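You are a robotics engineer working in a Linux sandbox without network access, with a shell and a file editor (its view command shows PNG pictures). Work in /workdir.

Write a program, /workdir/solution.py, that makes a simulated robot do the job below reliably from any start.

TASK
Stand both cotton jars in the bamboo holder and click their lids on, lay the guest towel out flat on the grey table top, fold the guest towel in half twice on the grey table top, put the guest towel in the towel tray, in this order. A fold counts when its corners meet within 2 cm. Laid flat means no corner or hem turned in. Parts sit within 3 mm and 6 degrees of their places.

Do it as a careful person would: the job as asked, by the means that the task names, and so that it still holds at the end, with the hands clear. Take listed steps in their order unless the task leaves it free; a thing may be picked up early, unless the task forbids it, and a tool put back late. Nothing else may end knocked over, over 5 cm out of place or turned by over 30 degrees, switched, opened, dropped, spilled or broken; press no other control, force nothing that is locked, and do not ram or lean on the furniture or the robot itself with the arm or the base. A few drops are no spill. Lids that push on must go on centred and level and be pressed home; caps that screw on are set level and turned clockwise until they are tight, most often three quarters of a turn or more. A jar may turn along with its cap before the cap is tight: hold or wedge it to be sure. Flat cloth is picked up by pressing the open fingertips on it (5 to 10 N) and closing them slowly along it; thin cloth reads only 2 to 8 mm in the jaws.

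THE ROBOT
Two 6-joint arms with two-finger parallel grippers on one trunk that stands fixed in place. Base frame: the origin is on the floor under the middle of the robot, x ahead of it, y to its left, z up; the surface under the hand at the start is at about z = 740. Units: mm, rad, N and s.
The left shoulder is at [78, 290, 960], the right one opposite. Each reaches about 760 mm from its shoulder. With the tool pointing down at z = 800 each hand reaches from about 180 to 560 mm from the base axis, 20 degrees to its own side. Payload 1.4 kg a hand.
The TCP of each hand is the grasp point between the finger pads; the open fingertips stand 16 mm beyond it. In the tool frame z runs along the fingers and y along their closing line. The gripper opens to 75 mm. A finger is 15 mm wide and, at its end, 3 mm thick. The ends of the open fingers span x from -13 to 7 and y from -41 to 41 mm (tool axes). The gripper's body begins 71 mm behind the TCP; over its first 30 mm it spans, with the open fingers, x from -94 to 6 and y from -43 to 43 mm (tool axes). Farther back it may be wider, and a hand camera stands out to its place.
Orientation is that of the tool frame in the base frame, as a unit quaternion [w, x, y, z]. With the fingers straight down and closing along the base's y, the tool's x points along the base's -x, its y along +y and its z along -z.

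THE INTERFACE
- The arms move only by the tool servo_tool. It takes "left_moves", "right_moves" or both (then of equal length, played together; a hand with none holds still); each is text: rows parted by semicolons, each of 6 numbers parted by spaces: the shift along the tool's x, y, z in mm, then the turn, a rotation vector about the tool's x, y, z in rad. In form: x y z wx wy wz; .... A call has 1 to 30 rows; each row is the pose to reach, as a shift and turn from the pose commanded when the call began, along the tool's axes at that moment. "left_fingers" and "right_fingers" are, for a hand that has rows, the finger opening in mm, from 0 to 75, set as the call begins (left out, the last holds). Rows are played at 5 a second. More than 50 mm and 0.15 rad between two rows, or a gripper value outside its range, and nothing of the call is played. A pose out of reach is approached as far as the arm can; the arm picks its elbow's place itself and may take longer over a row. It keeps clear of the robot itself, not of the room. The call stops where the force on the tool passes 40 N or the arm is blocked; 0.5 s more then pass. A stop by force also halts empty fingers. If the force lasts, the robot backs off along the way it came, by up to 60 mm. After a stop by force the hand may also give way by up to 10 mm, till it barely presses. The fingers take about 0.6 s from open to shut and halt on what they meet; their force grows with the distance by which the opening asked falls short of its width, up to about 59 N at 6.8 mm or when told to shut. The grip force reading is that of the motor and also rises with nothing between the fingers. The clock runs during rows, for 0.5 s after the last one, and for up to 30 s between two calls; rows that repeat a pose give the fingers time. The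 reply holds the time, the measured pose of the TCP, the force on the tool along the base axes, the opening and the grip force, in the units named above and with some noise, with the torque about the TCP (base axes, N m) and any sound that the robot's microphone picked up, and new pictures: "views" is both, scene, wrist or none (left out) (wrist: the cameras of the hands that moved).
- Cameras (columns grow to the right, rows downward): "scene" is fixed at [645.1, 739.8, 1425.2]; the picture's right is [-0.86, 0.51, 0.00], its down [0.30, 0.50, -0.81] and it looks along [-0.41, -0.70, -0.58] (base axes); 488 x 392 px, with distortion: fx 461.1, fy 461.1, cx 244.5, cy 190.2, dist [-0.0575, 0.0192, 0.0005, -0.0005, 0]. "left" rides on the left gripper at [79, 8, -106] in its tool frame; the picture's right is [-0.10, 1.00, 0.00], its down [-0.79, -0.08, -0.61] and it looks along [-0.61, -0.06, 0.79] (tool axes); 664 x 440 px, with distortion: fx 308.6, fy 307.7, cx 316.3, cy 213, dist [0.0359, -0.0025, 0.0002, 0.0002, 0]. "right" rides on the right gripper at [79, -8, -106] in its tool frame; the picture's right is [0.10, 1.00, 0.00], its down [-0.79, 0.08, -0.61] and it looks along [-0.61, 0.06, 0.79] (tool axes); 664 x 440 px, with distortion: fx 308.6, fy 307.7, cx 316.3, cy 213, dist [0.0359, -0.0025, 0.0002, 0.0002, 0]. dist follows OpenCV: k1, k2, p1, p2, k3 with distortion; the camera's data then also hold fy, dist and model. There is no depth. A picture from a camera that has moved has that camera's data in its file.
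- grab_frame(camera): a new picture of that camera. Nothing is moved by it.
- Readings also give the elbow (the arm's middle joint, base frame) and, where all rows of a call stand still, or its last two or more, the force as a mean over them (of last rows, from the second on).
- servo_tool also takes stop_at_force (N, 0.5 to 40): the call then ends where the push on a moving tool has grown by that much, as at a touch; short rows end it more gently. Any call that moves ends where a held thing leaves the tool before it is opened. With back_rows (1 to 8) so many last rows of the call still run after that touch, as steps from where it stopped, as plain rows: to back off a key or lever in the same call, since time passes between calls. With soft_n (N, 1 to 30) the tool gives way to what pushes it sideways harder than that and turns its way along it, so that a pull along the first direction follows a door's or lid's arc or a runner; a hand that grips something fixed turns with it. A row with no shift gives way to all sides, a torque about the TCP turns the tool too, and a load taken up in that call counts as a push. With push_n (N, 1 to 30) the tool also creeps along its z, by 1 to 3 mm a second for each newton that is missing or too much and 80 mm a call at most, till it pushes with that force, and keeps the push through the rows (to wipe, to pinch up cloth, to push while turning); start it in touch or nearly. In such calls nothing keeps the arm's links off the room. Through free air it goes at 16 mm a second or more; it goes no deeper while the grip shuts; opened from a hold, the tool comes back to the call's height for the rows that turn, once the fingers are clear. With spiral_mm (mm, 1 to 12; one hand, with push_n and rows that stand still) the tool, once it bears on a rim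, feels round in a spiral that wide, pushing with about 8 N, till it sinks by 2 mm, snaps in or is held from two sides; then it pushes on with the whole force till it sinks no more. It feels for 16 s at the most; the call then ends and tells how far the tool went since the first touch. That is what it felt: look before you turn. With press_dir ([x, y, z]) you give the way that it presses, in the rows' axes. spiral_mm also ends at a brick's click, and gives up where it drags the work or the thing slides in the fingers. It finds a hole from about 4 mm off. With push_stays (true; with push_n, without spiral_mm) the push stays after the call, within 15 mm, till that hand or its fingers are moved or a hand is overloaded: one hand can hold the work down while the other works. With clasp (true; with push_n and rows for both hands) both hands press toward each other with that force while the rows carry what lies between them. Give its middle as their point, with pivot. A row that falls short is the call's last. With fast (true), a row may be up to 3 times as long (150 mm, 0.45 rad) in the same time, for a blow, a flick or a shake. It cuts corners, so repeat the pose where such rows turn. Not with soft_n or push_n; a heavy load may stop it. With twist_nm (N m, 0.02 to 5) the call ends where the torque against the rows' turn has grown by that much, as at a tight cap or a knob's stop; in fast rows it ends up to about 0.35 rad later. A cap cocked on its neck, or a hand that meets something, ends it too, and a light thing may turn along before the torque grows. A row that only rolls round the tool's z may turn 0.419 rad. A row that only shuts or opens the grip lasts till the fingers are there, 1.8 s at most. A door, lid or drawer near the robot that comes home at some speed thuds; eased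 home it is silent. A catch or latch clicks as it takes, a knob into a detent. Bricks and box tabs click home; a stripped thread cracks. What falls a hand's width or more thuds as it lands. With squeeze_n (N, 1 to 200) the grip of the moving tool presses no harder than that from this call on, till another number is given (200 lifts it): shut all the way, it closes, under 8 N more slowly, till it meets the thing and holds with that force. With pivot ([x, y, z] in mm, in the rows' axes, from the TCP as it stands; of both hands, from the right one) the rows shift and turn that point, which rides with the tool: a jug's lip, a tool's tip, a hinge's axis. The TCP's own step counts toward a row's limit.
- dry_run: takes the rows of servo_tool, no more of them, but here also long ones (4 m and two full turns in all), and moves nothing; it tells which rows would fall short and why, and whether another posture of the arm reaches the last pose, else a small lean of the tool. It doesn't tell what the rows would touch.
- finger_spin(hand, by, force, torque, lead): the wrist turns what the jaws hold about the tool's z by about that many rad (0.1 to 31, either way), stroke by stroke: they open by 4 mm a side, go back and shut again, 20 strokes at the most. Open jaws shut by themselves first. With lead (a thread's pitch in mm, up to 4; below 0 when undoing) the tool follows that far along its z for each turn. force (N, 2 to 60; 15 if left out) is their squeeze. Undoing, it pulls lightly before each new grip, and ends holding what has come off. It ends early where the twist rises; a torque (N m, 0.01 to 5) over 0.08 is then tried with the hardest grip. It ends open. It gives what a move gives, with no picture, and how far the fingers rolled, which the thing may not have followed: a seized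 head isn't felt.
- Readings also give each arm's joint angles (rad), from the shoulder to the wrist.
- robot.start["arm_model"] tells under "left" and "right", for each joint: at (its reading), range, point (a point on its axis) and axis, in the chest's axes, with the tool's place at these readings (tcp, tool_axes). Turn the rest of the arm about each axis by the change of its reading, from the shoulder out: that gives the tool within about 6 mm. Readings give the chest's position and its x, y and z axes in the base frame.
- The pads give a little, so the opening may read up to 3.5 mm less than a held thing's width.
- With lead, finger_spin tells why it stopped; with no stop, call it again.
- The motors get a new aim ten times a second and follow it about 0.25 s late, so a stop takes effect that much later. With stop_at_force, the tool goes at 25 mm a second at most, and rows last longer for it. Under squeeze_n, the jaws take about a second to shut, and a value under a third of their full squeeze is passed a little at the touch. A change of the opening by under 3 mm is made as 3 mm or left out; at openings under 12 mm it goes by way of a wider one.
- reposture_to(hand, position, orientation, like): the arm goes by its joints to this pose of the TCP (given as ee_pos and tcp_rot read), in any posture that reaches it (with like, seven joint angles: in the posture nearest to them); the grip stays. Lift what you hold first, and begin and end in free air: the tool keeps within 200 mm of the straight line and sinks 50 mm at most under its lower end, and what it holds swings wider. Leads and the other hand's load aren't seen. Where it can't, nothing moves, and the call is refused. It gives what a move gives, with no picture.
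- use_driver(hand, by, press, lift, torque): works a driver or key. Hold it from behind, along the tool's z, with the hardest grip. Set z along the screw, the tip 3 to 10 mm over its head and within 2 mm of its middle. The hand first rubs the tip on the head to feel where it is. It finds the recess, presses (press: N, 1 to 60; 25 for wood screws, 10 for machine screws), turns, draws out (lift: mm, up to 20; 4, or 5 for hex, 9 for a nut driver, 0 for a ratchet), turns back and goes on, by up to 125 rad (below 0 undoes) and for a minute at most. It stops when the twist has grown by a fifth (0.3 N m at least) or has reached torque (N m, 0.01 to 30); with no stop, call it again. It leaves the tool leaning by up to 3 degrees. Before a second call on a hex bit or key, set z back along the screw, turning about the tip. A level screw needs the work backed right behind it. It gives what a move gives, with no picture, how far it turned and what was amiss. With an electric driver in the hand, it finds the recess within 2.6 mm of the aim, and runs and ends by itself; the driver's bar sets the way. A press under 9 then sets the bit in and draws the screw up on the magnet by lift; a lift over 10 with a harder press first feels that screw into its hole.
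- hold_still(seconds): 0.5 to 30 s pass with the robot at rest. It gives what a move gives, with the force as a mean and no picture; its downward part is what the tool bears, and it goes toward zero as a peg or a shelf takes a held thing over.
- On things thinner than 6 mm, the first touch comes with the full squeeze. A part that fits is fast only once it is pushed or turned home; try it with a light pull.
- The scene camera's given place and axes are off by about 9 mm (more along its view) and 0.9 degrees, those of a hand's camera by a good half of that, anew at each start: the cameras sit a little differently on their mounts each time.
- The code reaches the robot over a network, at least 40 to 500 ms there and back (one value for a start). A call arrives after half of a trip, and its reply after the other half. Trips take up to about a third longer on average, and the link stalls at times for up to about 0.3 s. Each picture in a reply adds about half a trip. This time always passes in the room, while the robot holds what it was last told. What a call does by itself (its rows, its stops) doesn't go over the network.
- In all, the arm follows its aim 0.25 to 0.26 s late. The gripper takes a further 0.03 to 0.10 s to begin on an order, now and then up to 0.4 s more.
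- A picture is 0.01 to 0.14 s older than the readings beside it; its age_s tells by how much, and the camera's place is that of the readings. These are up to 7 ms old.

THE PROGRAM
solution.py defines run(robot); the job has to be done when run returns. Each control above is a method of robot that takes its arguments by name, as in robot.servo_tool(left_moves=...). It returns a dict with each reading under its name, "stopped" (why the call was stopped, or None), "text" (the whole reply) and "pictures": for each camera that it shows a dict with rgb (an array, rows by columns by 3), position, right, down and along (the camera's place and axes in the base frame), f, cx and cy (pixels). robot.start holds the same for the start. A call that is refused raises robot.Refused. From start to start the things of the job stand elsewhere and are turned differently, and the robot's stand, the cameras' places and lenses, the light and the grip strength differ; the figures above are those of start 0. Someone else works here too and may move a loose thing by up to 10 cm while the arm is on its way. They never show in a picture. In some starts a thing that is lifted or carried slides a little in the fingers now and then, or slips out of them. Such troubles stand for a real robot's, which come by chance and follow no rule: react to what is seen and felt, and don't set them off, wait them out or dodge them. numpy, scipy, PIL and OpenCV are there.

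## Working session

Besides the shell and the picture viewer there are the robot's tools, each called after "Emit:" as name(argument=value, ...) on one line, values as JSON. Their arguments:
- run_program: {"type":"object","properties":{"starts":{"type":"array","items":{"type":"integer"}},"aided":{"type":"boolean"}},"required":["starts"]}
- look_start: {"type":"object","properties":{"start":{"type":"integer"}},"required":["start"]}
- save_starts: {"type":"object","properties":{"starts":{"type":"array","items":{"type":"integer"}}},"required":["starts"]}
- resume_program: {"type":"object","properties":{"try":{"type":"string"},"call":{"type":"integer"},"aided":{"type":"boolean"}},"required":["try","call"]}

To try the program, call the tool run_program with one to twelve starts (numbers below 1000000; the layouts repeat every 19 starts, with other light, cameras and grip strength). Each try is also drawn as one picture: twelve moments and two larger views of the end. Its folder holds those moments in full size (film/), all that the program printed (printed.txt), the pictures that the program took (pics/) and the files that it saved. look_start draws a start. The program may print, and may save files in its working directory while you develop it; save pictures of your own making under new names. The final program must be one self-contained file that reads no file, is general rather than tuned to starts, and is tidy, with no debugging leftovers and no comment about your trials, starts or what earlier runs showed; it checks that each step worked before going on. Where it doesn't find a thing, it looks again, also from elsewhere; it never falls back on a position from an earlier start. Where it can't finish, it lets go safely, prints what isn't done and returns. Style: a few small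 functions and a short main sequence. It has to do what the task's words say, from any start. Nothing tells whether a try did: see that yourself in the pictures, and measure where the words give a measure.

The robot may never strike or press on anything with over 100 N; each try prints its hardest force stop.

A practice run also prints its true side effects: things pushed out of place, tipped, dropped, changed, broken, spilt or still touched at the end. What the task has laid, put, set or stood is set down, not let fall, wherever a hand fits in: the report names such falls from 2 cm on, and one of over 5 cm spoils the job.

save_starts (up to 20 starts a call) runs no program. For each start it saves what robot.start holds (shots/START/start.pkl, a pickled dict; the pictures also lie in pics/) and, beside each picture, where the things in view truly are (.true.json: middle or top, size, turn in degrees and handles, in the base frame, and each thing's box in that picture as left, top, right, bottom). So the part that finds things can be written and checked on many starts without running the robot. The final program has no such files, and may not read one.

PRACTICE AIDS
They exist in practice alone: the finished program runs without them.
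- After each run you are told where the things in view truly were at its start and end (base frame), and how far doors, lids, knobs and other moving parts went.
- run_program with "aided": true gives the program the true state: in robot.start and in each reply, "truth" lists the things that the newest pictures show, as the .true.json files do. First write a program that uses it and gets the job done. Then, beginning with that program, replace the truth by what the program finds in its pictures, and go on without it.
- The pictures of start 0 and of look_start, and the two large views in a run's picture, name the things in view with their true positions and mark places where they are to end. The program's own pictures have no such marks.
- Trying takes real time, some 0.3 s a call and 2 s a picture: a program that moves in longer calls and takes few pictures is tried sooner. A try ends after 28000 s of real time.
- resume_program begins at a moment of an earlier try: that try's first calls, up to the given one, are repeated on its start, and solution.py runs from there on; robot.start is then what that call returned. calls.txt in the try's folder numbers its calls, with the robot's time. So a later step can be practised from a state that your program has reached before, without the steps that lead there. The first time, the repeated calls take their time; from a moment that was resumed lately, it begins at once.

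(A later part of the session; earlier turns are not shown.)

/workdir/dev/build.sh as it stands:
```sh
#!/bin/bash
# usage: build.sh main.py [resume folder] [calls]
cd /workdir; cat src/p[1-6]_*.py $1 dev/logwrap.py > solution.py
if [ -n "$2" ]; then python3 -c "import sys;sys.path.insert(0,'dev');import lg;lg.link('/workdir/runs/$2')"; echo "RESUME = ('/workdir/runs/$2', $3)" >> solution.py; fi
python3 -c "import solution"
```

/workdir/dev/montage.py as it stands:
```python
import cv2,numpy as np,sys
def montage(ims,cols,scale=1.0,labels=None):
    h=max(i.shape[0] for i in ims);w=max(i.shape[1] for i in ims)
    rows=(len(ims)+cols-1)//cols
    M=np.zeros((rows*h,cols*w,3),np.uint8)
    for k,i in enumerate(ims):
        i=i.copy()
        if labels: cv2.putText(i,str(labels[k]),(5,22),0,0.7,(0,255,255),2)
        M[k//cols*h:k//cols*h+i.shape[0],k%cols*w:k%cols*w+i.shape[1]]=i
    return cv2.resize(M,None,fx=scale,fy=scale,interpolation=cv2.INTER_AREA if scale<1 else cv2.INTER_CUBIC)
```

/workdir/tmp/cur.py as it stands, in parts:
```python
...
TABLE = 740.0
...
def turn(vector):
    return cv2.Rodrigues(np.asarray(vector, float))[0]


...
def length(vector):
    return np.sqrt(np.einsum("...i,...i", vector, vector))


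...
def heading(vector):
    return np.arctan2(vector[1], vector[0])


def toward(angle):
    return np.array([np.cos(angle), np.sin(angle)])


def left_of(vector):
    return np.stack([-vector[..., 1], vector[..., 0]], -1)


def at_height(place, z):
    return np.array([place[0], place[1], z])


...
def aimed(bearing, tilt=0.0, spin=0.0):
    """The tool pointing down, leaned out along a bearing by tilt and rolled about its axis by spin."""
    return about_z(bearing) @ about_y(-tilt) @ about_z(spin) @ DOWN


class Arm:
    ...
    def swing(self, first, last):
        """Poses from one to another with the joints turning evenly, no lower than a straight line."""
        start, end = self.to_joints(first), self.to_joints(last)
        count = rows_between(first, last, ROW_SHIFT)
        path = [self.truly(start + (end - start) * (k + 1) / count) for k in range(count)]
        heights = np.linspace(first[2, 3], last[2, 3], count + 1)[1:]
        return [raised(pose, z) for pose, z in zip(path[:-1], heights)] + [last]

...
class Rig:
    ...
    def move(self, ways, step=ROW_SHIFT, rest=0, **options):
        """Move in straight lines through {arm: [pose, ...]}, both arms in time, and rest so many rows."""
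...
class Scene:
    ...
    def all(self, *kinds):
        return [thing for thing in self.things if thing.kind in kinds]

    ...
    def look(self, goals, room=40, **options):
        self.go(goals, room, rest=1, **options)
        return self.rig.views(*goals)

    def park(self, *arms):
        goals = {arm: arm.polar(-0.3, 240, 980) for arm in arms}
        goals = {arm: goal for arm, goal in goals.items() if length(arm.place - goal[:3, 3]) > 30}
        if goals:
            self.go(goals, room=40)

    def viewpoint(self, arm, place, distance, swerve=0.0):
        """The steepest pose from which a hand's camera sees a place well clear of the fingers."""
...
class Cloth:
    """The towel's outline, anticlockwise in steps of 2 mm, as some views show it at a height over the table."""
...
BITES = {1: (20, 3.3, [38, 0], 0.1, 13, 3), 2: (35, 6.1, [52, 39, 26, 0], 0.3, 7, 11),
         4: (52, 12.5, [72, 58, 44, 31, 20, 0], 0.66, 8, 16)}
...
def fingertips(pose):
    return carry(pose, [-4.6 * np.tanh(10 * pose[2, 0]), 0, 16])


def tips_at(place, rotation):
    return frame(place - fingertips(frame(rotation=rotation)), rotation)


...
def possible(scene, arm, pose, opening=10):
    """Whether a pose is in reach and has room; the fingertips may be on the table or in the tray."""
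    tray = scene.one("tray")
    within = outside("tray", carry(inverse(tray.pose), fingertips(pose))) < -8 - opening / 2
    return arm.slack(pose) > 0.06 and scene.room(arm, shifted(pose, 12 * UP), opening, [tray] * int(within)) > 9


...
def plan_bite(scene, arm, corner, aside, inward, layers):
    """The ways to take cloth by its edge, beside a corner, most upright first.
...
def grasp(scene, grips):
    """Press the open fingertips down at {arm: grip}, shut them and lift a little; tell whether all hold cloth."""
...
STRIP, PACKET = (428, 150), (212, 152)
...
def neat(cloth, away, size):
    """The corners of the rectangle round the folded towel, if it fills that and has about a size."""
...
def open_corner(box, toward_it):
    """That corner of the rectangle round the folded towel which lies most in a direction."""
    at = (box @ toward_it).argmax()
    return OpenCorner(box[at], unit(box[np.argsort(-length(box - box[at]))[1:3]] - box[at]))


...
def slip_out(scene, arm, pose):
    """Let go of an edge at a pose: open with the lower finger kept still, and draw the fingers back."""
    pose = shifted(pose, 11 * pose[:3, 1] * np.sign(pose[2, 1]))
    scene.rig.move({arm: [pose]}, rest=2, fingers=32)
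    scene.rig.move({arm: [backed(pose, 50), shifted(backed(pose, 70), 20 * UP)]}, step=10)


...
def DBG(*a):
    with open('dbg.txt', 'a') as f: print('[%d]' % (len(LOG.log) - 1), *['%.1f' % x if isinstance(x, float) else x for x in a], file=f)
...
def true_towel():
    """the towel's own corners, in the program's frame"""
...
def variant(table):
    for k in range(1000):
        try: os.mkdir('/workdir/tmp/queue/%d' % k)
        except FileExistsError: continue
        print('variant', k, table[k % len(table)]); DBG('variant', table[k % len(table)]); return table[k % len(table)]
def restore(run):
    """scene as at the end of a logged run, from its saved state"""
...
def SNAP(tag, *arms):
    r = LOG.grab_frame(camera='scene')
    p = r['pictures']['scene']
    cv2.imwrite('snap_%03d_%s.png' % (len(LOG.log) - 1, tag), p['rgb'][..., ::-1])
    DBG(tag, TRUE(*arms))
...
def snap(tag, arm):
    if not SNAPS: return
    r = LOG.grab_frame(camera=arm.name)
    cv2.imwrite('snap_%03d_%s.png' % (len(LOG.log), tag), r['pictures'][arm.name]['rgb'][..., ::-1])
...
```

```bash
cd /workdir; for d in runs/06[0-9]_* runs/07[0-35-9]_* runs/08[0-2]_*; do echo "== $d"; grep -h "variant\|hanging\|TRAY\|down\|box" $d/dbg.txt | sed -e 's/box \[\[.*\]\] \[/box [/' -e 's/ short.*//' | cut -c1-170 | tail -5; done 2>/dev/null | tail -90
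```

```text
== runs/062_start28
[0] variant {'PACKET_PINCH': (58, 60), 'PACKET_OPENINGS': [75, 55, 35, 0], 'CLOTH_SQUEEZE': 10}
[11] TRAY REL [[0,0,3],[-3,-6,8],[0,-8,14],[1,-3,20]]
== runs/063_start28
[0] variant {'a': 100, 'b': 75, 'ws': [75, 55, 35, 0], 'F': 10, 'way': [(0, 130), (0, 32)]}
[10] hanging 14.0 REL [[0,0,7],[-54,1,72],[-55,-4,81],[-47,0,88]]
[13] down 11.2 REL [[175,191,10],[0,0,9],[-13,11,11],[-4,3,15]]
[19] TRAY REL [[0,0,7],[-189,-182,9],[-203,-172,13],[-194,-189,15]]
== runs/064_start28
[0] variant {'a': 55, 'b': 75, 'ws': [75, 55, 35, 0], 'F': 10, 'way': [(70, 185), (65, 130), (0, 60), (0, 32)]}
[10] hanging 15.2 REL [[0,0,106],[11,3,114],[15,-1,121],[19,7,127]]
[13] down 12.8 REL [[0,0,14],[7,3,18],[13,-1,22],[5,0,31]]
[19] TRAY REL [[0,0,9],[8,10,10],[14,7,13],[9,15,19]]
== runs/065_start28
[0] variant {'PACKET_PINCH': (55, 38), 'PACKET_OPENINGS': [75, 55, 35, 0], 'PACKET_FORCE': 20}
[9] hanging 12.4 REL [[0,0,3],[76,102,181],[83,99,191],[82,94,197]]
[12] down 12.0 REL [[-85,40,9],[0,0,8],[1,20,25],[2,18,32]]
[14] TRAY
[18] TRAY REL [[0,0,9],[97,-42,9],[148,-51,13],[147,-43,24]]
== runs/066_start28
[0] variant {'PACKET_PINCH': (50, 60), 'PACKET_OPENINGS': [58, 38, 0], 'PACKET_FORCE': 20}
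[8] hanging 10.4 REL [[0,0,7],[-1,-3,12],[30,116,191],[24,107,208]]
[11] down 8.0 REL [[0,0,3],[-25,-25,3],[40,-140,11],[34,-139,36]]
[13] TRAY
[16] TRAY REL [[0,0,3],[-25,-25,3],[71,-160,9],[62,-153,16]]
== runs/067_start28
[0] variant {'PACKET_PINCH': (58, 60), 'PACKET_OPENINGS': [75, 55, 35, 0], 'PACKET_FORCE': 20}
[10] hanging 16.8 REL [[0,0,173],[-1,-6,180],[0,-10,187],[-1,-12,204]]
[13] down 14.0 REL [[0,0,14],[-2,2,21],[-6,4,32],[-19,9,47]]
[15] TRAY
[18] TRAY REL [[0,0,9],[41,-20,11],[43,-12,25],[35,-2,37]]
== runs/068_start28
[0] variant {}
[16] down   op 14.8 z 30 [[17,35,10],[11,41,23],[16,43,37],[10,46,43]] max 13 0.2
== runs/069_start28
[0] variant {'TRAY_LEAN': 0.9, 'TRAY_WAY': [(140, 215, -0.3), (135, 160, -0.3), (70, 115, 0), (5, 75, 0.3), (-30, 62, 0.9), (-33, 24, 0.9)]}
[16] down   op 14.0 z 34 [[22,40,26],[15,42,32],[14,44,45],[9,45,50]] max 14 0.2
== runs/070_start28
[0] variant {'TRAY_LEAN': 0.9, 'TRAY_WAY': [(140, 215, -0.3), (135, 160, -0.3), (70, 115, 0), (5, 75, 0.3), (-30, 62, 0.9), (-33, 24, 0.9)], 'keep': 0.2, 'shift': 0.3}
[16] down   op 16.0 z 36 [[20,36,24],[16,40,29],[17,43,45],[9,46,52]] max 15 0.2
== runs/071_start28
[236] box [423.4 252.1] fill 0.90 REL [[195,-7,13],[0,0,3],[14,-416,12],[176,-408,3]]
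[243] hanging lengths [278, 288] [[234,158,773],[230,155,1051],[225,-256,1055],[254,-252,768]] 0.15 l[229,142,1052] r[227,-255,1053]
[248] box [422.1 304.7] fill 0.94 REL [[0,0,3],[293,-4,7],[294,-416,6],[1,-417,3]]
[268] box [429.8 155.4] fill 0.91 REL [[-5,416,12],[-2,414,6],[0,0,3],[0,16,17]]
[291] box [216.  155.3] fill 0.93 REL [[-3,2,8],[0,0,3],[-16,-10,28],[-8,12,11]]
== runs/072_start28
[0] variant {'LEAN2': 0.7}
[7] box [443.6 159.5] fill 0.86 REL [[5,-410,6],[4,-413,13],[5,-15,14],[0,0,4]]
== runs/073_start28
[0] variant {'LEAN2': 0.0}
[7] box [441.8 159.5] fill 0.86 REL [[5,-410,7],[4,-413,14],[6,-15,14],[0,0,4]]
== runs/075_start28
[24] box [210.2 156.3] fill 0.80 REL [[24,-1,10],[12,21,12],[0,0,9],[16,-15,21]]
[38] down   op 15.2 z  18 end [-107.  -79.] [[0,0,4],[-10,25,7],[-32,10,11],[-17,-3,29]] max 34
[48] box [201.3 144.5] fill 0.79 REL [[0,0,6],[-25,-10,7],[-9,-32,11],[3,-17,29]]
[62] down   op 10.4 z  23 end [-91.   8.] [[0,0,9],[-45,-44,9],[-55,-48,9],[-34,-102,9]] max 108
[72] box [207.7 169.7] fill 0.71 REL [[47,45,9],[0,0,8],[-10,-5,9],[8,-56,9]]
== runs/076_start28
[0] variant {'spins': (1.5707963267948966, -1.5707963267948966), 'deep': 58}
[15] down   op 13.2 z  24 end [-113.  -82.] [[0,0,11],[-15,8,14],[-20,17,18],[1,2,22]] max 26
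[25] box [201.7 158. ] fill 0.87 REL [[0,0,11],[-14,10,13],[-18,19,18],[1,2,20]]
[38] down   op 16.0 z  17 end [ -77. -101.] [[0,0,6],[-48,17,4],[-52,29,9],[-25,13,12]] max 60
[48] box [202.6 160.2] fill 0.88 REL [[18,48,6],[0,0,4],[-12,-4,9],[4,20,11]]
== runs/077_start28
[0] variant {'SECOND': Fold(inset=45, top=230, draw=140, stages=[[(192, 190), (132, 140)], [(77, 85)], [(46, 50), (26, 24)]]), 'CLOSE': <function CLOSE2 at 0x7fa64920d9e0
[2] box [439.4 159.9] fill 0.86 REL [[5,-410,6],[3,-413,17],[3,-16,21],[0,0,4]]
[4] box [431.9 156.7] fill 0.87 REL [[5,-410,6],[3,-413,17],[3,-16,21],[0,0,4]]
== runs/078_start28
[7] box [438.1 157.2] fill 0.88 REL [[10,-416,6],[8,-419,17],[4,-15,19],[0,0,4]]
[28] box [217.3 162.9] fill 0.93 REL [[9,-33,22],[8,0,19],[9,-12,10],[0,0,3]]
[54] STEP down 12.4 REL [[24,-102,75],[30,-73,41],[32,-74,22],[0,0,5]]
[60] TRAY
[62] box [188.2 168.6] fill 0.75 REL [[-2,7,47],[-4,28,11],[0,0,3],[-31,86,5]]
== runs/079_start28
[0] variant {}
== runs/080_start28
[0] variant {}
[16] down   op 8.0 z  21 end [-16. -19.] [[0,0,9],[6,-3,14],[0,-5,32],[-12,-19,46]] max 24
[22] box [218.3 157.7] fill 0.94 REL [[0,0,9],[0,-3,14],[-15,-2,10],[-18,-9,20]]
== runs/081_start28
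[0] variant {'rise': 12.5, 'F': 8, 'n': 3}
[17] down   op 8.4 z  22 end [-15. -26.] [[0,0,11],[-2,6,15],[6,0,22],[-13,-12,47]] max 22
[23] box [216.  157.1] fill 0.91 REL [[0,0,9],[-2,3,14],[-16,3,10],[-16,-6,22]]
[38] down   op 7.2 z  12 end [112. -91.] [[0,0,7],[-106,54,2],[-133,54,3],[-133,41,26]] max 143
[44] box [223.4 200.9] fill 0.75 REL [[102,-52,7],[0,0,3],[-42,-3,3],[-37,-10,4]]
== runs/082_start28
[0] variant {'rise': 12.5, 'F': 8, 'n': 3, 'deep': 58, 'ws': [75, 60, 46, 33, 22, 0], 'way': [(-97, 205, 0), (-93, 168, 0), (-45, 125, 0.2), (10, 72, 0.5), (45, 30, 0.6),
[17] down   op 11.2 z  25 end [ -3. -31.] [[0,0,17],[-4,-6,34],[-11,4,74],[-8,-2,71]] max 12
[23] box [196.1 156.1] fill 0.91 REL [[0,0,10],[8,-8,10],[12,-12,14],[8,-6,26]]
```

```bash
cd /workdir; for r in 077 078 079 080 081 082 068; do echo == $r; grep -v "seen\|released" runs/${r}_start28/dbg.txt | cut -c1-175 | head -24; cat runs/${r}_start28/err.txt 2>/dev/null | tail -2; ls runs/${r}_start28 | tr '\n' ' '; done; cat dev/snaps.py
```

```text
== 077
[0] variant {'SECOND': Fold(inset=45, top=230, draw=140, stages=[[(192, 190), (132, 140)], [(77, 85)], [(46, 50), (26, 24)]]), 'CLOSE': <function CLOSE2 at 0x7fa64920d9e0>}
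[2] box [[496.0, 135.0], [496.0, -304.0], [336.0, 135.0], [336.0, -304.0]] [439.4 159.9] fill 0.86 REL [[5,-410,6],[3,-413,17],[3,-16,21],[0,0,4]] short 4 16 long 397 410 diag
[2] no second fold
[2] FOLD2
[4] box [[492.0, 132.0], [494.0, -300.0], [335.0, 132.0], [337.0, -300.0]] [431.9 156.7] fill 0.87 REL [[5,-410,6],[3,-413,17],[3,-16,21],[0,0,4]] short 4 16 long 397 410 diag
[14] lifted right tilt 0 rest -3 op 7.6 [[493,-259,746],[491,-262,757],[488,79,755],[484,104,745]] 0.44 r[417,-23,771]
[20] put back REL [[6,-400,6],[4,-404,16],[3,-25,14],[0,0,5]] short 4 25 long 379 400 diag 375 404 open 0.49
[27] lifted right tilt 0 rest -3 op 8.0 [[493,-246,746],[491,-249,757],[482,77,752],[481,112,744]] 0.43 r[416,-11,773]
[33] put back REL [[11,-397,6],[9,-401,16],[2,-36,12],[0,0,5]] short 4 36 long 365 397 diag 361 401 open 0.48
[40] lifted right tilt 0 rest -1 op 8.0 [[490,-235,746],[488,-238,756],[469,87,750],[475,129,745]] 0.42 r[416,3,771]
[46] put back REL [[7,-393,6],[5,-397,16],[-1,-45,12],[0,0,5]] short 4 45 long 352 393 diag 348 397 open 0.47
[46] END REL [[7,-393,6],[5,-397,16],[-1,-45,12],[0,0,5]] short 4 45 long 352 393 diag 348 397 open 0.47
calls.txt dbg.txt film film.png log.pkl pics printed.txt solution.py state.pkl top_002.png top_004.png == 078
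[0] variant {'SECOND': Fold(inset=45, top=230, draw=140, stages=[[(192, 190), (132, 140)], [(77, 85)], [(46, 50), (26, 24)]]), 'CLOSE': <function CLOSE2 at 0x7f6609cc5b20>}
[7] box [[487.0, 179.0], [496.0, -259.0], [330.0, 175.0], [339.0, -262.0]] [438.1 157.2] fill 0.88 REL [[10,-416,6],[8,-419,17],[4,-15,19],[0,0,4]] short 4 16 long 404 416 dia
[10] aim right [6.3 8.1] corner [ 496.2 -259.3]
[14] JAM 2 stopped in row 1 (right hand): the held thing left the tool; the comma
[17] lifted right tilt 9 rest 1 op 4.4 [[481,-218,774],[480,-231,773],[486,149,759],[482,163,744]] 0.49 r[443,-221,765]
[18] stage 4.4 [[486,-216,979],[486,-228,978],[495,40,759],[489,54,744]] 0.34 r[449,-220,968]
[19] again right [490.2  38.7] [ -4.2 -11.7]
[20] stage 4.4 [[500,-86,892],[499,-99,892],[495,40,759],[489,54,744]] 0.28 r[462,-89,883]
[21] again right [501.8  43.1] [-2.3  2. ]
[22] stage 4.4 [[498,-29,834],[497,-41,834],[495,40,759],[489,54,744]] 0.28 r[459,-31,826]
[23] again right [499.7  45.4] [-1.3 -1.7]
[24] over 4.4 [[501,20,772],[502,8,772],[492,57,751],[484,69,744]] 0.28 r[460,18,763] lean 11
[26] FOLD2
[28] box [[495.0, 69.0], [541.0, -143.0], [336.0, 35.0], [382.0, -178.0]] [217.3 162.9] fill 0.93 REL [[9,-33,22],[8,0,19],[9,-12,10],[0,0,3]] short 33 15 long 12 34 diag 21 8
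[38] lifted right tilt 0 rest 4 op 7.6 [[490,15,763],[494,48,756],[491,48,750],[483,60,744]] 0.25 r[456,-95,772]
[44] put back REL [[12,-42,22],[12,-11,15],[9,-12,10],[0,0,4]] short 31 15 long 3 44 diag 30 16 open 0.27
[51] lifted right tilt 0 rest 5 op 12.4 [[489,13,761],[488,45,755],[485,44,750],[478,59,744]] 0.24 r[453,-87,774]
[51] STEP lifted 12.4 REL [[11,-46,21],[10,-14,15],[7,-15,10],[0,0,4]] short 32 17 long 3 47 diag 31 17 open 0.24
[52] STEP entry 12.4 REL [[10,-85,21],[20,-55,15],[16,-54,9],[0,0,4]] short 32 56 long 4 86 diag 32 59 open 0.23
[53] STEP over 12.4 REL [[12,-105,33],[21,-78,12],[18,-74,8],[0,0,5]] short 28 76 long 6 106 diag 31 81 open 0.20 [[489,-316,773],[498,-289,752],[494,-285,748],[477,-210,745]]
[54] STEP down 12.4 REL [[24,-102,75],[30,-73,41],[32,-74,22],[0,0,5]] short 30 80 long 2 105 diag 30 78 open 0.17 [[471,-346,815],[477,-316,781],[479,-317,762],[447,-244,745]
[60] TRAY
[62] beyond 8.6
[62] box [[508.0, -508.0], [342.0, -480.0], [539.0, -323.0], [373.0, -294.0]] [188.2 168.6] fill 0.75 REL [[-2,7,47],[-4,28,11],[0,0,3],[-31,86,5]] short 21 91 long 28 84 diag
calls.txt dbg.txt film film.png log.pkl pics printed.txt solution.py state.pkl top_007.png top_028.png top_062.png == 079
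[0] variant {}
[1] no plan
calls.txt dbg.txt film film.png log.pkl pics printed.txt solution.py state.pkl == 080
[0] variant {}
[1] 1.6 [-1.  0.] False [np.True_, np.True_, np.True_, np.False_, np.False_, np.False_]
[1] 1.6 [ 1. -0.] False [np.True_, np.True_, np.True_, np.True_, np.True_, np.True_]
[1] -1.6 [-1.  0.] True [np.True_, np.True_, np.True_, np.False_, np.False_, np.False_]
[1] -1.6 [ 1. -0.] True [np.True_, np.True_, np.True_, np.True_, np.True_, np.True_]
[1] plan 0.0 -1.6 [ 1. -0.] 1
[1] before op 75.2 z 236 end [  11. -144.] [[0,0,3],[-4,2,8],[-7,-1,14],[-2,-4,19]] max 7
[3] aim right [ 5.1 -0.2] corner [ 500. -177.]
[10] lifted right tilt 15 rest 1 op 9.6 [[475,-143,761],[476,-143,766],[480,-148,783],[485,-158,800]] 0.25 r[448,-133,775]
[10] lifted op 9.6 z  35 end [ -9. -27.] [[0,0,21],[0,-1,26],[-5,-5,43],[-15,-10,60]] max 18
[12] hang   op 8.8 z 178 end [-15. -29.] [[0,0,178],[10,0,178],[7,-3,194],[10,-9,211]] max 13
[13] h [[481,-90,918],[482,-80,918],[485,-83,934],[491,-81,951]] 0.11 r[453,-75,918]
[14] over   op 8.0 z 226 end [-21. -20.] [[0,0,220],[11,-4,222],[10,-7,241],[3,-20,259]] max 20
[15] touch  op 8.0 z 139 end [-20. -19.] [[0,0,138],[10,-3,138],[12,-6,156],[9,-19,174]] max 21
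[16] down   op 8.0 z  21 end [-16. -19.] [[0,0,9],[6,-3,14],[0,-5,32],[-12,-19,46]] max 24
[17] d [[377,-471,749],[383,-474,754],[377,-476,772],[365,-490,786]] 0.24 r[393,-452,761]
[18] open   op 32.0 z  22 end [-20. -23.] [[0,0,9],[2,-5,13],[-5,-1,25],[-13,-13,47]] max 18
[19] end    op 32.0 z  93 end [ 22. -26.] [[0,0,9],[0,-3,14],[-15,-2,10],[-18,-9,20]] max 20
[22] box [[598.0, -379.0], [567.0, -534.0], [384.0, -337.0], [353.0, -492.0]] [218.3 157.7] fill 0.94 REL [[0,0,9],[0,-3,14],[-15,-2,10],[-18,-9,20]] short 3 8 long 15 20 diag
calls.txt dbg.txt film film.png log.pkl pics printed.txt snap_012_l.png snap_013_h.png snap_017_d.png snap_023_e.png solution.py state.pkl == 081
[0] variant {'rise': 12.5, 'F': 8, 'n': 3}
[1] plan 0.0 -1.6 [ 1. -0.] 1
[1] before op 75.2 z 236 end [  11. -144.] [[0,0,3],[-4,2,8],[-7,-1,14],[-2,-4,19]] max 7
[3] aim right [ 5.  -0.2] corner [ 500. -177.]
[7] JAM 2 stopped in row 1 (right hand): the held thing left the tool; the comma
[11] lifted right tilt 11 rest 0 op 9.6 [[478,-146,762],[476,-146,768],[482,-141,769],[483,-157,796]] 0.25 r[446,-132,768]
[11] lifted op 9.6 z  28 end [-13. -33.] [[0,0,22],[0,2,28],[5,-4,29],[-11,-5,56]] max 16
[13] hang   op 10.0 z 183 end [-12. -35.] [[0,0,184],[1,4,190],[6,-2,188],[9,-4,219]] max 11
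[14] h [[483,-85,924],[479,-84,930],[485,-79,928],[487,-76,959]] 0.11 r[448,-72,923]
[15] over   op 8.4 z 222 end [-12. -31.] [[0,0,215],[-1,6,220],[3,1,225],[-5,-9,255]] max 16
[16] touch  op 8.4 z 138 end [-12. -29.] [[0,0,132],[-1,6,139],[4,1,142],[2,-11,172]] max 17
[17] down   op 8.4 z  22 end [-15. -26.] [[0,0,11],[-2,6,15],[6,0,22],[-13,-12,47]] max 22
[18] d [[360,-478,751],[358,-472,755],[366,-478,762],[347,-490,787]] 0.24 r[375,-452,762]
[19] open   op 32.4 z  22 end [-19. -29.] [[0,0,9],[-3,4,13],[-2,0,18],[-17,-9,44]] max 19
[20] end    op 32.4 z  94 end [ 17. -29.] [[0,0,9],[-2,3,14],[-16,3,10],[-16,-6,22]] max 17
[23] box [[576.0, -374.0], [549.0, -529.0], [363.0, -337.0], [336.0, -492.0]] [216.  157.1] fill 0.91 REL [[0,0,9],[-2,3,14],[-16,3,10],[-16,-6,22]] short 4 9 long 14 17 diag 
[23] plan 0.0 1.6 [1. 0.] 1
[23] before op 74.4 z 192 end [-54. -76.] [[0,0,9],[-2,3,14],[-16,0,10],[-15,-9,22]] max 17
[25] aim right [ 3.3 -5.2] corner [ 336.4 -492. ]
[32] lifted right tilt 11 rest 3 op 8.8 [[357,-481,760],[358,-477,770],[348,-482,772],[348,-493,799]] 0.24 r[379,-448,778]
[32] lifted op 8.8 z  38 end [-16. -36.] [[0,0,20],[0,4,30],[-9,-2,32],[-7,-13,59]] max 19
[34] hang   op 7.6 z 220 end [  8. -82.] [[0,0,70],[-24,48,217],[-30,44,229],[-6,31,249]] max 53
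[35] h [[451,-536,809],[428,-490,957],[422,-493,969],[443,-509,989]] 0.1 r[450,-459,960]
[36] over   op 7.6 z 210 end [ 32. -68.] [[0,0,48],[-47,33,200],[-56,30,211],[-42,17,238]] max 64
calls.txt dbg.txt film film.png log.pkl pics printed.txt snap_013_l.png snap_014_h.png snap_018_d.png snap_024_e.png snap_034_l.png snap_035_h.png snap_039_d.png snap_045_e.png solution.py state.pkl == 082
[0] variant {'rise': 12.5, 'F': 8, 'n': 3, 'deep': 58, 'ws': [75, 60, 46, 33, 22, 0], 'way': [(-97, 205, 0), (-93, 168, 0), (-45, 125, 0.2), (10, 72, 0.5), (45, 30, 0.6), (50,
[1] plan 0.0 -1.6 [-1.  0.] 0.6
[1] before op 75.2 z 236 end [  11. -144.] [[0,0,3],[-4,2,8],[-7,-1,14],[-2,-4,19]] max 7
[3] aim right [ 4.8 -0.2] corner [ 500. -177.]
[11] lifted right tilt 10 rest 1 op 13.2 [[480,-123,765],[482,-130,772],[477,-155,802],[483,-150,806]] 0.25 r[450,-119,770]
[11] lifted op 13.2 z  30 end [ -3. -31.] [[0,0,25],[-7,-2,32],[-32,2,62],[-27,-4,66]] max 32
[13] hang   op 12.0 z 177 end [ -5. -31.] [[0,0,174],[-2,-3,187],[-7,3,226],[0,-4,225]] max 10
[14] h [[486,-67,914],[489,-69,927],[483,-74,966],[490,-67,965]] 0.1 r[455,-62,917]
[15] over   op 11.2 z 213 end [ -5. -33.] [[0,0,208],[0,-5,223],[4,5,263],[8,-1,260]] max 11
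[16] touch  op 11.2 z 134 end [ -6. -32.] [[0,0,128],[0,-5,144],[1,6,184],[4,-1,181]] max 11
[17] down   op 11.2 z  25 end [ -3. -31.] [[0,0,17],[-4,-6,34],[-11,4,74],[-8,-2,71]] max 12
[18] d [[488,-371,757],[492,-365,774],[499,-375,814],[496,-369,811]] 0.22 r[484,-403,765]
[19] open   op 32.0 z  18 end [ -2. -31.] [[0,0,11],[-15,-4,23],[-22,-7,56],[-2,-10,67]] max 23
[20] end    op 32.0 z  73 end [-34. -36.] [[0,0,14],[-6,8,11],[17,3,72],[22,0,74]] max 29
[23] box [[336.0, -489.0], [364.0, -336.0], [528.0, -525.0], [557.0, -371.0]] [196.1 156.1] fill 0.91 REL [[0,0,10],[8,-8,10],[12,-12,14],[8,-6,26]] short 11 7 long 6 10 diag 
[23] no plan
calls.txt dbg.txt film film.png log.pkl pics printed.txt snap_013_l.png snap_014_h.png snap_018_d.png snap_024_e.png solution.py state.pkl == 068
[0] variant {}
[6] JAM 2 stopped in row 1 (right hand): the held thing left the tool; the comma
[9] lifted right tilt 0 op 16.8 [[480,-127,751],[483,-128,760],[484,-140,766],[484,-139,774]] 0.2 r[441,-122,768]
[9] lifted op 16.8 z 28 [[4,39,11],[5,42,20],[16,44,26],[15,44,34]] max 14 0.2
[11] hang   op 16.8 z 209 [[1,44,195],[4,46,204],[16,47,209],[17,46,216]] max 16 0.1
[14] near   op 16.0 z 60 [[16,37,42],[10,42,52],[16,44,66],[10,46,72]] max 11 0.2
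[16] down   op 14.8 z 30 [[17,35,10],[11,41,23],[16,43,37],[10,46,43]] max 13 0.2
[18] up     op 14.4 z 23 [[13,38,8],[9,40,14],[21,41,24],[18,44,30]] max 12 0.2
[19] press  op 14.4 z 22 [[11,37,8],[8,40,13],[20,39,23],[17,42,29]] max 12 0.2
[21] open   op 35.2 z 22 [[28,37,8],[25,40,15],[28,44,21],[24,45,27]] max 9 0.2
[22] open   op 55.2 z 21 [[42,36,9],[39,40,14],[43,43,20],[39,46,25]] max 10 0.2
[23] open   op 74.8 z 21 [[52,34,8],[49,38,13],[53,41,19],[47,46,24]] max 13 0.2
[25] end    op 75.2 z 110 [[48,32,9],[45,37,15],[48,42,22],[42,47,24]] max 16 0.2
calls.txt dbg.txt film film.png log.pkl pics printed.txt snap_011_l.png snap_016_n.png snap_018_d.png snap_021_p.png snap_025_o.png snap_027_e.png solution.py state.pkl import sys,glob,cv2;sys.path.insert(0,'/workdir/dev')
from montage import montage
cols,sc=int(sys.argv[1]),float(sys.argv[2]);ims=[];lab=[]
x0,y0,x1,y1=map(int,sys.argv[3].split(','))
for a in sys.argv[4:]:
    run,_,sel=a.partition('=')
    for d in sorted(glob.glob('/workdir/runs/'+run)):
        F=sorted(glob.glob(d+'/snap_*.png'))
        for f in (eval('F[%s]'%sel) if sel else F):
            ims.append(cv2.imread(f)[y0:y1,x0:x1]);lab.append(f.split('snap_')[-1][:-4])
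cv2.imwrite('/workdir/tmp/v.png',montage(ims,cols,sc,lab))
```

```bash
cd /workdir; python3 dev/lay2.py 074 | cut -c1-160; grep -n "PACKET_PINCH\|PACKET_OPENINGS\|PACKET_FORCE\|TRAY_WAY" tmp/src_ctx14/p6_towel.py; python3 dev/snaps.py 4 0.6 0,0,664,440 080_start28 082_start28
```

```text
074_40       @409 F1 rest( -3,  4) lift( 11, -2) FOLD2 ( -5,  2,10) (  0,  2,16) ( 16,  9,32) max 22 d  16 right tilt 25 rest 2 op 4.2  
                                               TRAY  (-32,  4,12) (-30, -1,18) (-20,  6,32) max 32 d  10 right tilt 8 rest 4 op 17.1  
074_42       @296 F1 rest( -5,  3) lift(  9,  0) FOLD2 ( -4,  4, 8) (  0,  2,14) ( 20, -2,20) max 25 d  20 right tilt 7 rest 2 op 4.8  
                                               TRAY  ( -1,  1,15) (  6, -4,17) ( 26, -6,40) max 27 d  19 right tilt 0 rest 3 op 15.1  
074_44       @295 F1 rest(  0,  0) lift(  4,  4) FOLD2 (  1, -1,11) ( 13,-18,17) ( 23, -2,23) max 23 d   9 left tilt 7 rest 1 op 4.9  
                                               TRAY  ( 35,  0,15) ( 33,-21,35) ( 36, -5,44) max 38 d   3 right tilt 18 rest 4 op 14.9  
074_47       @159 F1 rest( -6,  6) lift( 16, -2) FOLD2 ( -5,  7, 7) (-11,  4,12) ( -8, 16,23) max 17 d   2 right tilt 14 rest 3 op 5.2  
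                                               TRAY  (-24,  6, 9) (-23, -4,13) (-28, 10,22) max 29 d  -5 right tilt 12 rest 3 op 15.7  
074_47       @290 F1 rest( -4,  4) lift( 11,  0) FOLD2 ( -3,  5, 9) (  0,  1,13) ( 18, -1,20) max 22 d  18 right tilt 7 rest 1 op 4.3  
                                               TRAY  ( -6,  3,14) ( -1,  0,19) ( 20, -3,25) max 25 d  20 right tilt 6 rest 2 op 17.5  
074_49       @249 F1 rest(  0,  1) lift( 14, -2) FOLD2 ( -1,  1,10) ( -1,  5,15) ( 17, -4,21) max 20 d  17 left tilt 7 rest 1 op 5.8  
074_49       @444 F1 rest( -2,  7) lift( 13, -5) FOLD2 ( -4,  6,10) ( -4, -5,16) ( 18, -2,24) max 23 d  22 left tilt 7 rest 2 op 5.0  
                                               TRAY  ( -6,  4,16) ( -1, -8,17) ( 23, -8,29) max 31 d  24 right tilt 0 rest 2 op 16.2  
074_54       @233 F1 rest( -2,  1) lift(  0, -3) FOLD2 ( -2,  2, 8) ( -8, -9,15) (  7, -5,20) max 15 d  15 right tilt 7 rest 1 op 8.9  
                                               TRAY  ( 11,-18,14) (  7,-27,20) ( 28,-30,30) max 41 d  20 right tilt 6 rest 4 op 15.6  
074_54       @417 F1 rest(  0, -2) lift( 28, -5) FOLD2 (  1, -3, 9) ( 16,-16,13) ( 21, -2,30) max 22 d   4 right tilt 7 rest 1 op 5.0  
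                                               TRAY  ( 12,-10,14) ( 26,-24,23) ( 26,-13,31) max 35 d   0 right tilt 6 rest 2 op 17.3  
074_55       @159 F1 rest(  0, -1) lift( 11,  4) FOLD2 (  0, -1,11) (  2, -5,17) ( 23, -8,23) max 24 d  20 left tilt 7 rest 1 op 4.6  
                                               TRAY  ( -7, 78,10) (-16, 70,21) ( -9, 63,61) max 78 d   7 right tilt 0 rest 4 op 15.1  
074_55       @349 F1 rest( -6,  0) lift( 13, -5) FOLD2 ( -6, -1, 9) ( -6, -1,14) ( 12,  7,22) max 19 d  18 left tilt 7 rest 2 op 4.9  
                                               TRAY  (-27, -2,23) (-24, -4,29) ( -8, -2,35) max 27 d  15 right tilt 0 rest 3 op 15.1  
074_57       @327 F1 rest( -6,  2) lift( 14, -5) FOLD2 ( -6,  5, 9) (  0, -3,15) (  2,  6,26) max 10 d   1 right tilt 25 rest 3 op 5.1  
                                               TRAY  (  0,-11,15) ( 10,-20,19) (  9,-15,25) max 22 d  -1 right tilt 8 rest 4 op 17.1  
074_58       @245 F1 rest( -7,  4) lift( 17, -9) FOLD2 ( -7,  6,11) ( -1,-10,16) (  6,  4,23) max 17 d   6 right tilt 7 rest 1 op 4.3  
                                               TRAY  (-27,-15,12) (-26,-27,18) (-19,-15,31) max 37 d   6 right tilt 0 rest 2 op 15.5  
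074_58       @426 F1 rest( -5,  6) lift( 18, -4) FOLD2 ( -5,  5,11) (  0, -4,14) ( 25, 12,42) max 31 d  25 right tilt 7 rest 0 op 4.3  
                                               TRAY  (  0, -8,16) (  4,-15,16) ( 27, -5,32) max 27 d  23 right tilt 0 rest 2 op 16.6  
FOLD2 14 median ( -4,  3,10) (  0, -3,15) ( 17, -1,23) mad (  3,  4, 1) (  2,  8, 1) (  8,  6, 4)
TRAY 13 median ( -6,  0,14) ( -1, -8,19) ( 20, -5,31) mad ( 25,  9, 3) ( 22, 12, 3) ( 16, 11, 6)
590:PACKET_PINCH, PACKET_OPENINGS = (56, 63), [75, 55, 35, 0]
593:TRAY_WAY = [(140, 215, 0.6, -0.3), (135, 160, 0.6, -0.3), (70, 115, 0.6, 0), (5, 75, 0.6, 0.3),
731:    for ahead, height, most, least in TRAY_WAY:
741:    tray, inward, (deep, wide) = scene.one("tray"), corner.axes[0], np.add(PACKET_PINCH, further)
747:        grip = Grip(abs(tilt), [pose] * len(PACKET_OPENINGS), PACKET_OPENINGS, 9, heading(inward) + spin, tilt)
```

View /workdir/tmp/v.png

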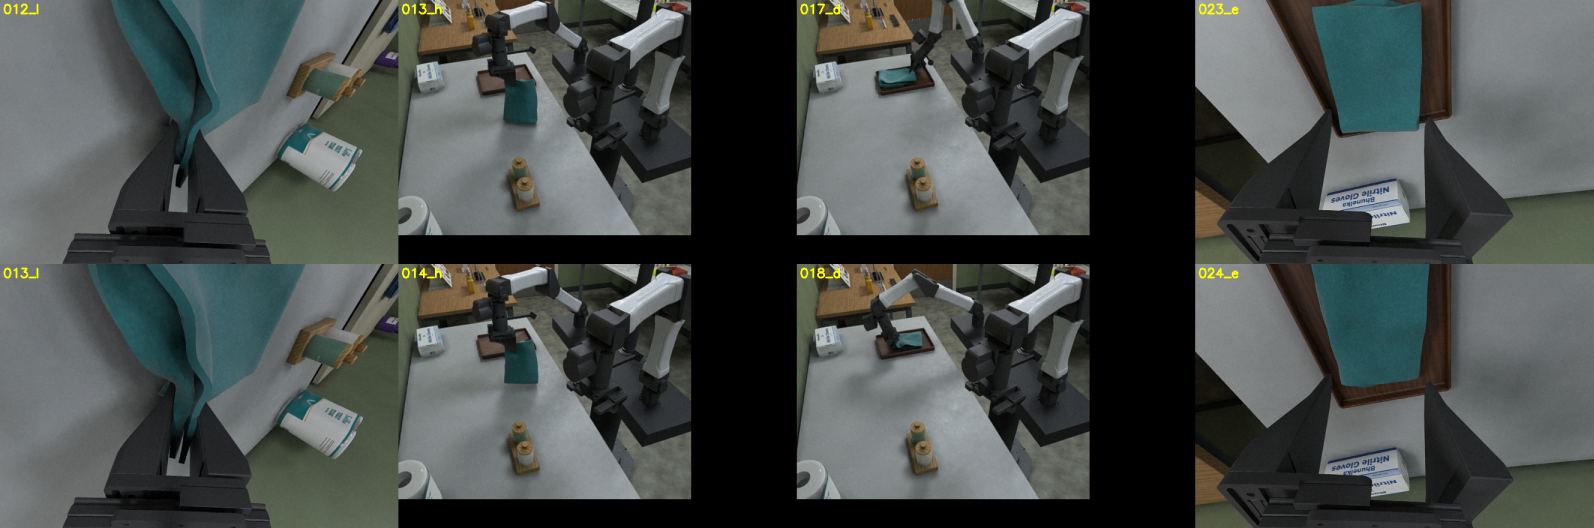

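```bash
cd /workdir; cat > dev/e43.py <<'E'
def Q(tag, arm, along, hand):
    """own corners: u = protrusion along the packet, v = outward at the hems"""
    T = true_towel()[0][ORDER]; f = fingertips(arm.pose)
    M = np.array([along, hand * left_of(along)])
    P = np.c_[(T - T[0])[:, :2] @ M.T, T[:, 2] - TABLE]
    DBG('%-6s op %.1f z %3.0f end %s' % (tag, arm.opening, f[2] - TABLE, (M @ (T[0] - f)[:2]).round()), str(P.round().astype(int).tolist()).replace(' ', ''), 'max %.0f' % length(T[:, None, :2] - T[:, :2]).max())
def rolled(place, inward, spin, tilt, roll):
    return tips_at(place, turn(at_height(-roll * left_of(inward), 0)) @ aimed(heading(inward) + spin, tilt))
def transfer(scene, arm, corner, middle, lie, V, hand):
    rig = scene.rig; inward, across = corner.axes
    BITES[4] = (V['deep'], V['rise'], V['ws'], V['most'], V['F'], 14)
    for grip in plan_bite(scene, arm, corner.place, V['wide'] * across, inward, 4):
        spin = grip.yaw - heading(inward)
        way = [next((p for p in (rolled(at_height(middle + a * lie, TABLE + h), lie, spin, grip.tilt, r * k) for k in (1, .85, .7, .55)) if possible(scene, arm, p)), None) for a, h, r in V['way']]
        if all(p is not None for p in way): break
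    else: DBG('no plan'); return None
    DBG('plan', np.degrees(grip.tilt), 'leans', [int(np.degrees(np.arcsin(abs(p[2, 1])))) for p in way])
    Q('before', arm, inward, hand)
    grasp(scene, {arm: grip}); Q('lifted', arm, inward, hand); snap('l', arm)
    at = fingertips(arm.pose)[:2]
    rig.move({arm: [rolled(at_height(at + a * inward, TABLE + h), inward, spin, grip.tilt, r) for a, h, r in V['up']]}, step=15, rest=2)
    Q('hang', arm, inward, hand); SNAP('h', arm)
    rig.move({arm: arm.swing(arm.aim, way[0])}, step=22, rest=4); Q('over', arm, lie, hand)
    rig.move({arm: way[1:3]}, step=12); Q('touch', arm, lie, hand); SNAP('t', arm)
    rig.move({arm: way[3:]}, step=10); Q('down', arm, lie, hand)
    slip_out(scene, arm, way[-1]); Q('end', arm, lie, hand)
    return True
def run(robot):
    global ORDER
    rig, scene = restore('052_start28'); V = dict(BASE, **variant(VARIANTS)); arm = rig.arms[0]
    box = np.array([[508.0, 37.0], [500.0, -177.0], [347.0, 43.0], [339.0, -171.0]])
    corner = open_corner(box, np.array([1, 1.])); ORDER = np.argsort(true_towel()[0][:, 2]); scene.park(rig.arms[1])
    spots = [(np.array([450., 40]), toward(-0.7)), (np.array([420., -40]), np.array([0, -1.]))]
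    for k in range(V['n']):
        middle, lie = spots[k % 2]
        if not transfer(scene, arm, corner, middle, lie, V, 1): break
        view = scene.look({arm: scene.viewpoint(arm, at_height(middle, TABLE), 360)}, room=60, fingers=75); snap('e', arm)
        cloth = Cloth(view, middle, 12); corner = open_corner(cloth.box(lie), -lie + left_of(lie)); neat(cloth, lie, PACKET)
        T = true_towel()[0][:, :2]
        if length(T[:, None] - T).max() > 45: break
BASE = dict(deep=45, wide=76, ws=[66, 52, 39, 27, 0], rise=13, most=0.66, F=8, n=2, up=[(20, 80, 0.8), (55, 150, 0.9), (90, 205, 0.9)],
            way=[(85, 205, 1.2), (75, 170, 1.2), (10, 115, 1.2), (-40, 70, 1.0), (-64, 32, 0.75), (-71, 12, 0.75)])
VARIANTS = [dict()]
E
dev/build.sh dev/e43.py
```

```text
(no output)
```

Emit:
resume_program(try="052_start28", call=146, aided=true)

```text
start 28: the program ran to its end; ended at 403 s after 43 calls; force stops 0; side effects: none; picture: runs/084_start28/film.png
truly, at the start (base frame, mm): bamboo holder middle [525.0, 292.0, 750.0], turned -91.0 degrees; cotton bud jar middle [339.0, 170.0, 775.0], turned 154.0 degrees; cotton pad jar middle [630.0, 260.0, 775.0], turned 59.0 degrees; bamboo lid middle [412.0, 359.0, 754.0], turned -68.0 degrees; bamboo lid middle [436.0, 237.0, 754.0], turned -45.0 degrees; guest towel middle [453.0, -78.0, 759.0], its own corners [[406.0, -113.0, 743.0], [519.0, -169.0, 743.0], [523.0, 89.0, 743.0], [333.0, -101.0, 762.0]], 35% lying open; grey table top top [588.0, -50.0, 740.0], turned -90.0 degrees; tray top [438.0, -425.0, 746.0], turned -90.0 degrees
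truly, at the end (base frame, mm): bamboo holder middle [525.0, 291.0, 750.0], turned -91.0 degrees; cotton bud jar middle [526.0, 333.0, 783.0], turned -177.0 degrees; cotton pad jar middle [523.0, 247.0, 783.0], turned 56.0 degrees; bamboo lid middle [523.0, 247.0, 826.0], turned -84.0 degrees; bamboo lid middle [526.0, 333.0, 826.0], turned -31.0 degrees; guest towel middle [422.0, -36.0, 754.0], its own corners [[491.0, -138.0, 745.0], [481.0, -119.0, 749.0], [483.0, -145.0, 748.0], [495.0, -117.0, 758.0]], 26% lying open; grey table top top [588.0, -50.0, 740.0], turned -90.0 degrees; tray top [438.0, -425.0, 746.0], turned -90.0 degrees; towel tray middle [438.0, -425.0, 752.0], turned -90.0 degrees
variant 12 {}
calls 44 clock None real 151
```

```bash
cd /workdir; r=$(ls runs | tail -1); grep -v "seen\|released\|\] [ht] " runs/$r/dbg.txt | cut -c1-175; cat runs/$r/err.txt 2>/dev/null | tail -3; python3 dev/snaps.py 4 0.6 0,0,664,440 $r
```

```text
[0] variant {}
[1] plan 0.0 leans [68, 68, 68, 57, 42, 42]
[1] before op 75.2 z 260 end [195. 137.] [[0,0,3],[4,-2,8],[7,1,14],[2,4,19]] max 7
[3] aim left [4.8 4.2] corner [508.  37.]
[10] lifted left tilt 11 rest 0 op 9.2 [[481,-170,743],[479,-174,748],[481,-177,754],[486,-168,760]] 0.25 l[426,-6,771]
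[10] lifted op 9.2 z  31 end [162.  61.] [[0,0,3],[4,-2,8],[7,0,14],[-2,5,20]] max 10
[12] hang   op 9.2 z 201 end [-5. 39.] [[0,0,14],[16,8,27],[23,5,32],[29,21,60]] max 36
[14] over   op 9.2 z 196 end [ 2. 31.] [[0,0,7],[15,9,24],[26,9,31],[31,24,60]] max 39
[15] touch  op 9.2 z 114 end [91. 54.] [[0,0,3],[16,-2,7],[30,-5,10],[8,5,14]] max 30
[17] down   op 8.8 z  17 end [166.  56.] [[0,0,4],[14,-6,8],[19,-10,11],[-3,3,16]] max 25
[19] end    op 32.0 z  89 end [212.  54.] [[0,0,4],[14,-7,8],[19,-12,11],[-3,3,16]] max 26
[22] box [[589.0, 3.0], [487.0, -111.0], [428.0, 147.0], [326.0, 33.0]] [216.1 153.3] fill 0.92 REL [[0,0,4],[6,-14,8],[7,-21,11],[0,4,16]] short 15 26 long 7 4 diag 22 19 ope
[22] plan 0.0 leans [68, 68, 68, 57, 42, 42]
[22] before op 75.2 z 187 end [136.  74.] [[0,0,4],[14,-6,8],[19,-11,11],[-3,3,16]] max 26
[24] aim left [-5.8 -2.9] corner [428.1 147.1]
[31] lifted left tilt 11 rest 2 op 10.0 [[560,7,744],[565,-6,749],[565,-12,752],[558,13,756]] 0.23 l[409,69,771]
[31] lifted op 10.0 z  31 end [153.  55.] [[0,0,4],[12,-6,9],[16,-11,12],[-5,3,16]] max 26
[33] hang   op 9.6 z 200 end [ 2. 58.] [[0,0,4],[3,-2,29],[46,6,48],[44,16,79]] max 47
[35] over   op 9.6 z 204 end [ 9. 60.] [[0,0,7],[0,-8,36],[31,1,52],[30,11,85]] max 36
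[36] touch  op 9.6 z 115 end [87. 64.] [[0,0,5],[-19,-11,9],[7,-6,5],[-20,3,15]] max 28
[38] down   op 9.6 z  17 end [164.  64.] [[0,0,5],[-19,-10,9],[7,-8,8],[-21,3,18]] max 30
[40] end    op 31.6 z  88 end [208.  64.] [[0,0,5],[-19,-10,9],[7,-8,8],[-21,4,18]] max 30
[43] box [[494.0, -162.0], [338.0, -154.0], [506.0, 67.0], [350.0, 76.0]] [229.9 156.1] fill 0.84 REL [[0,0,5],[-10,19,9],[-8,-7,8],[4,21,18]] short 21 30 long 26 21 diag 11 1
```

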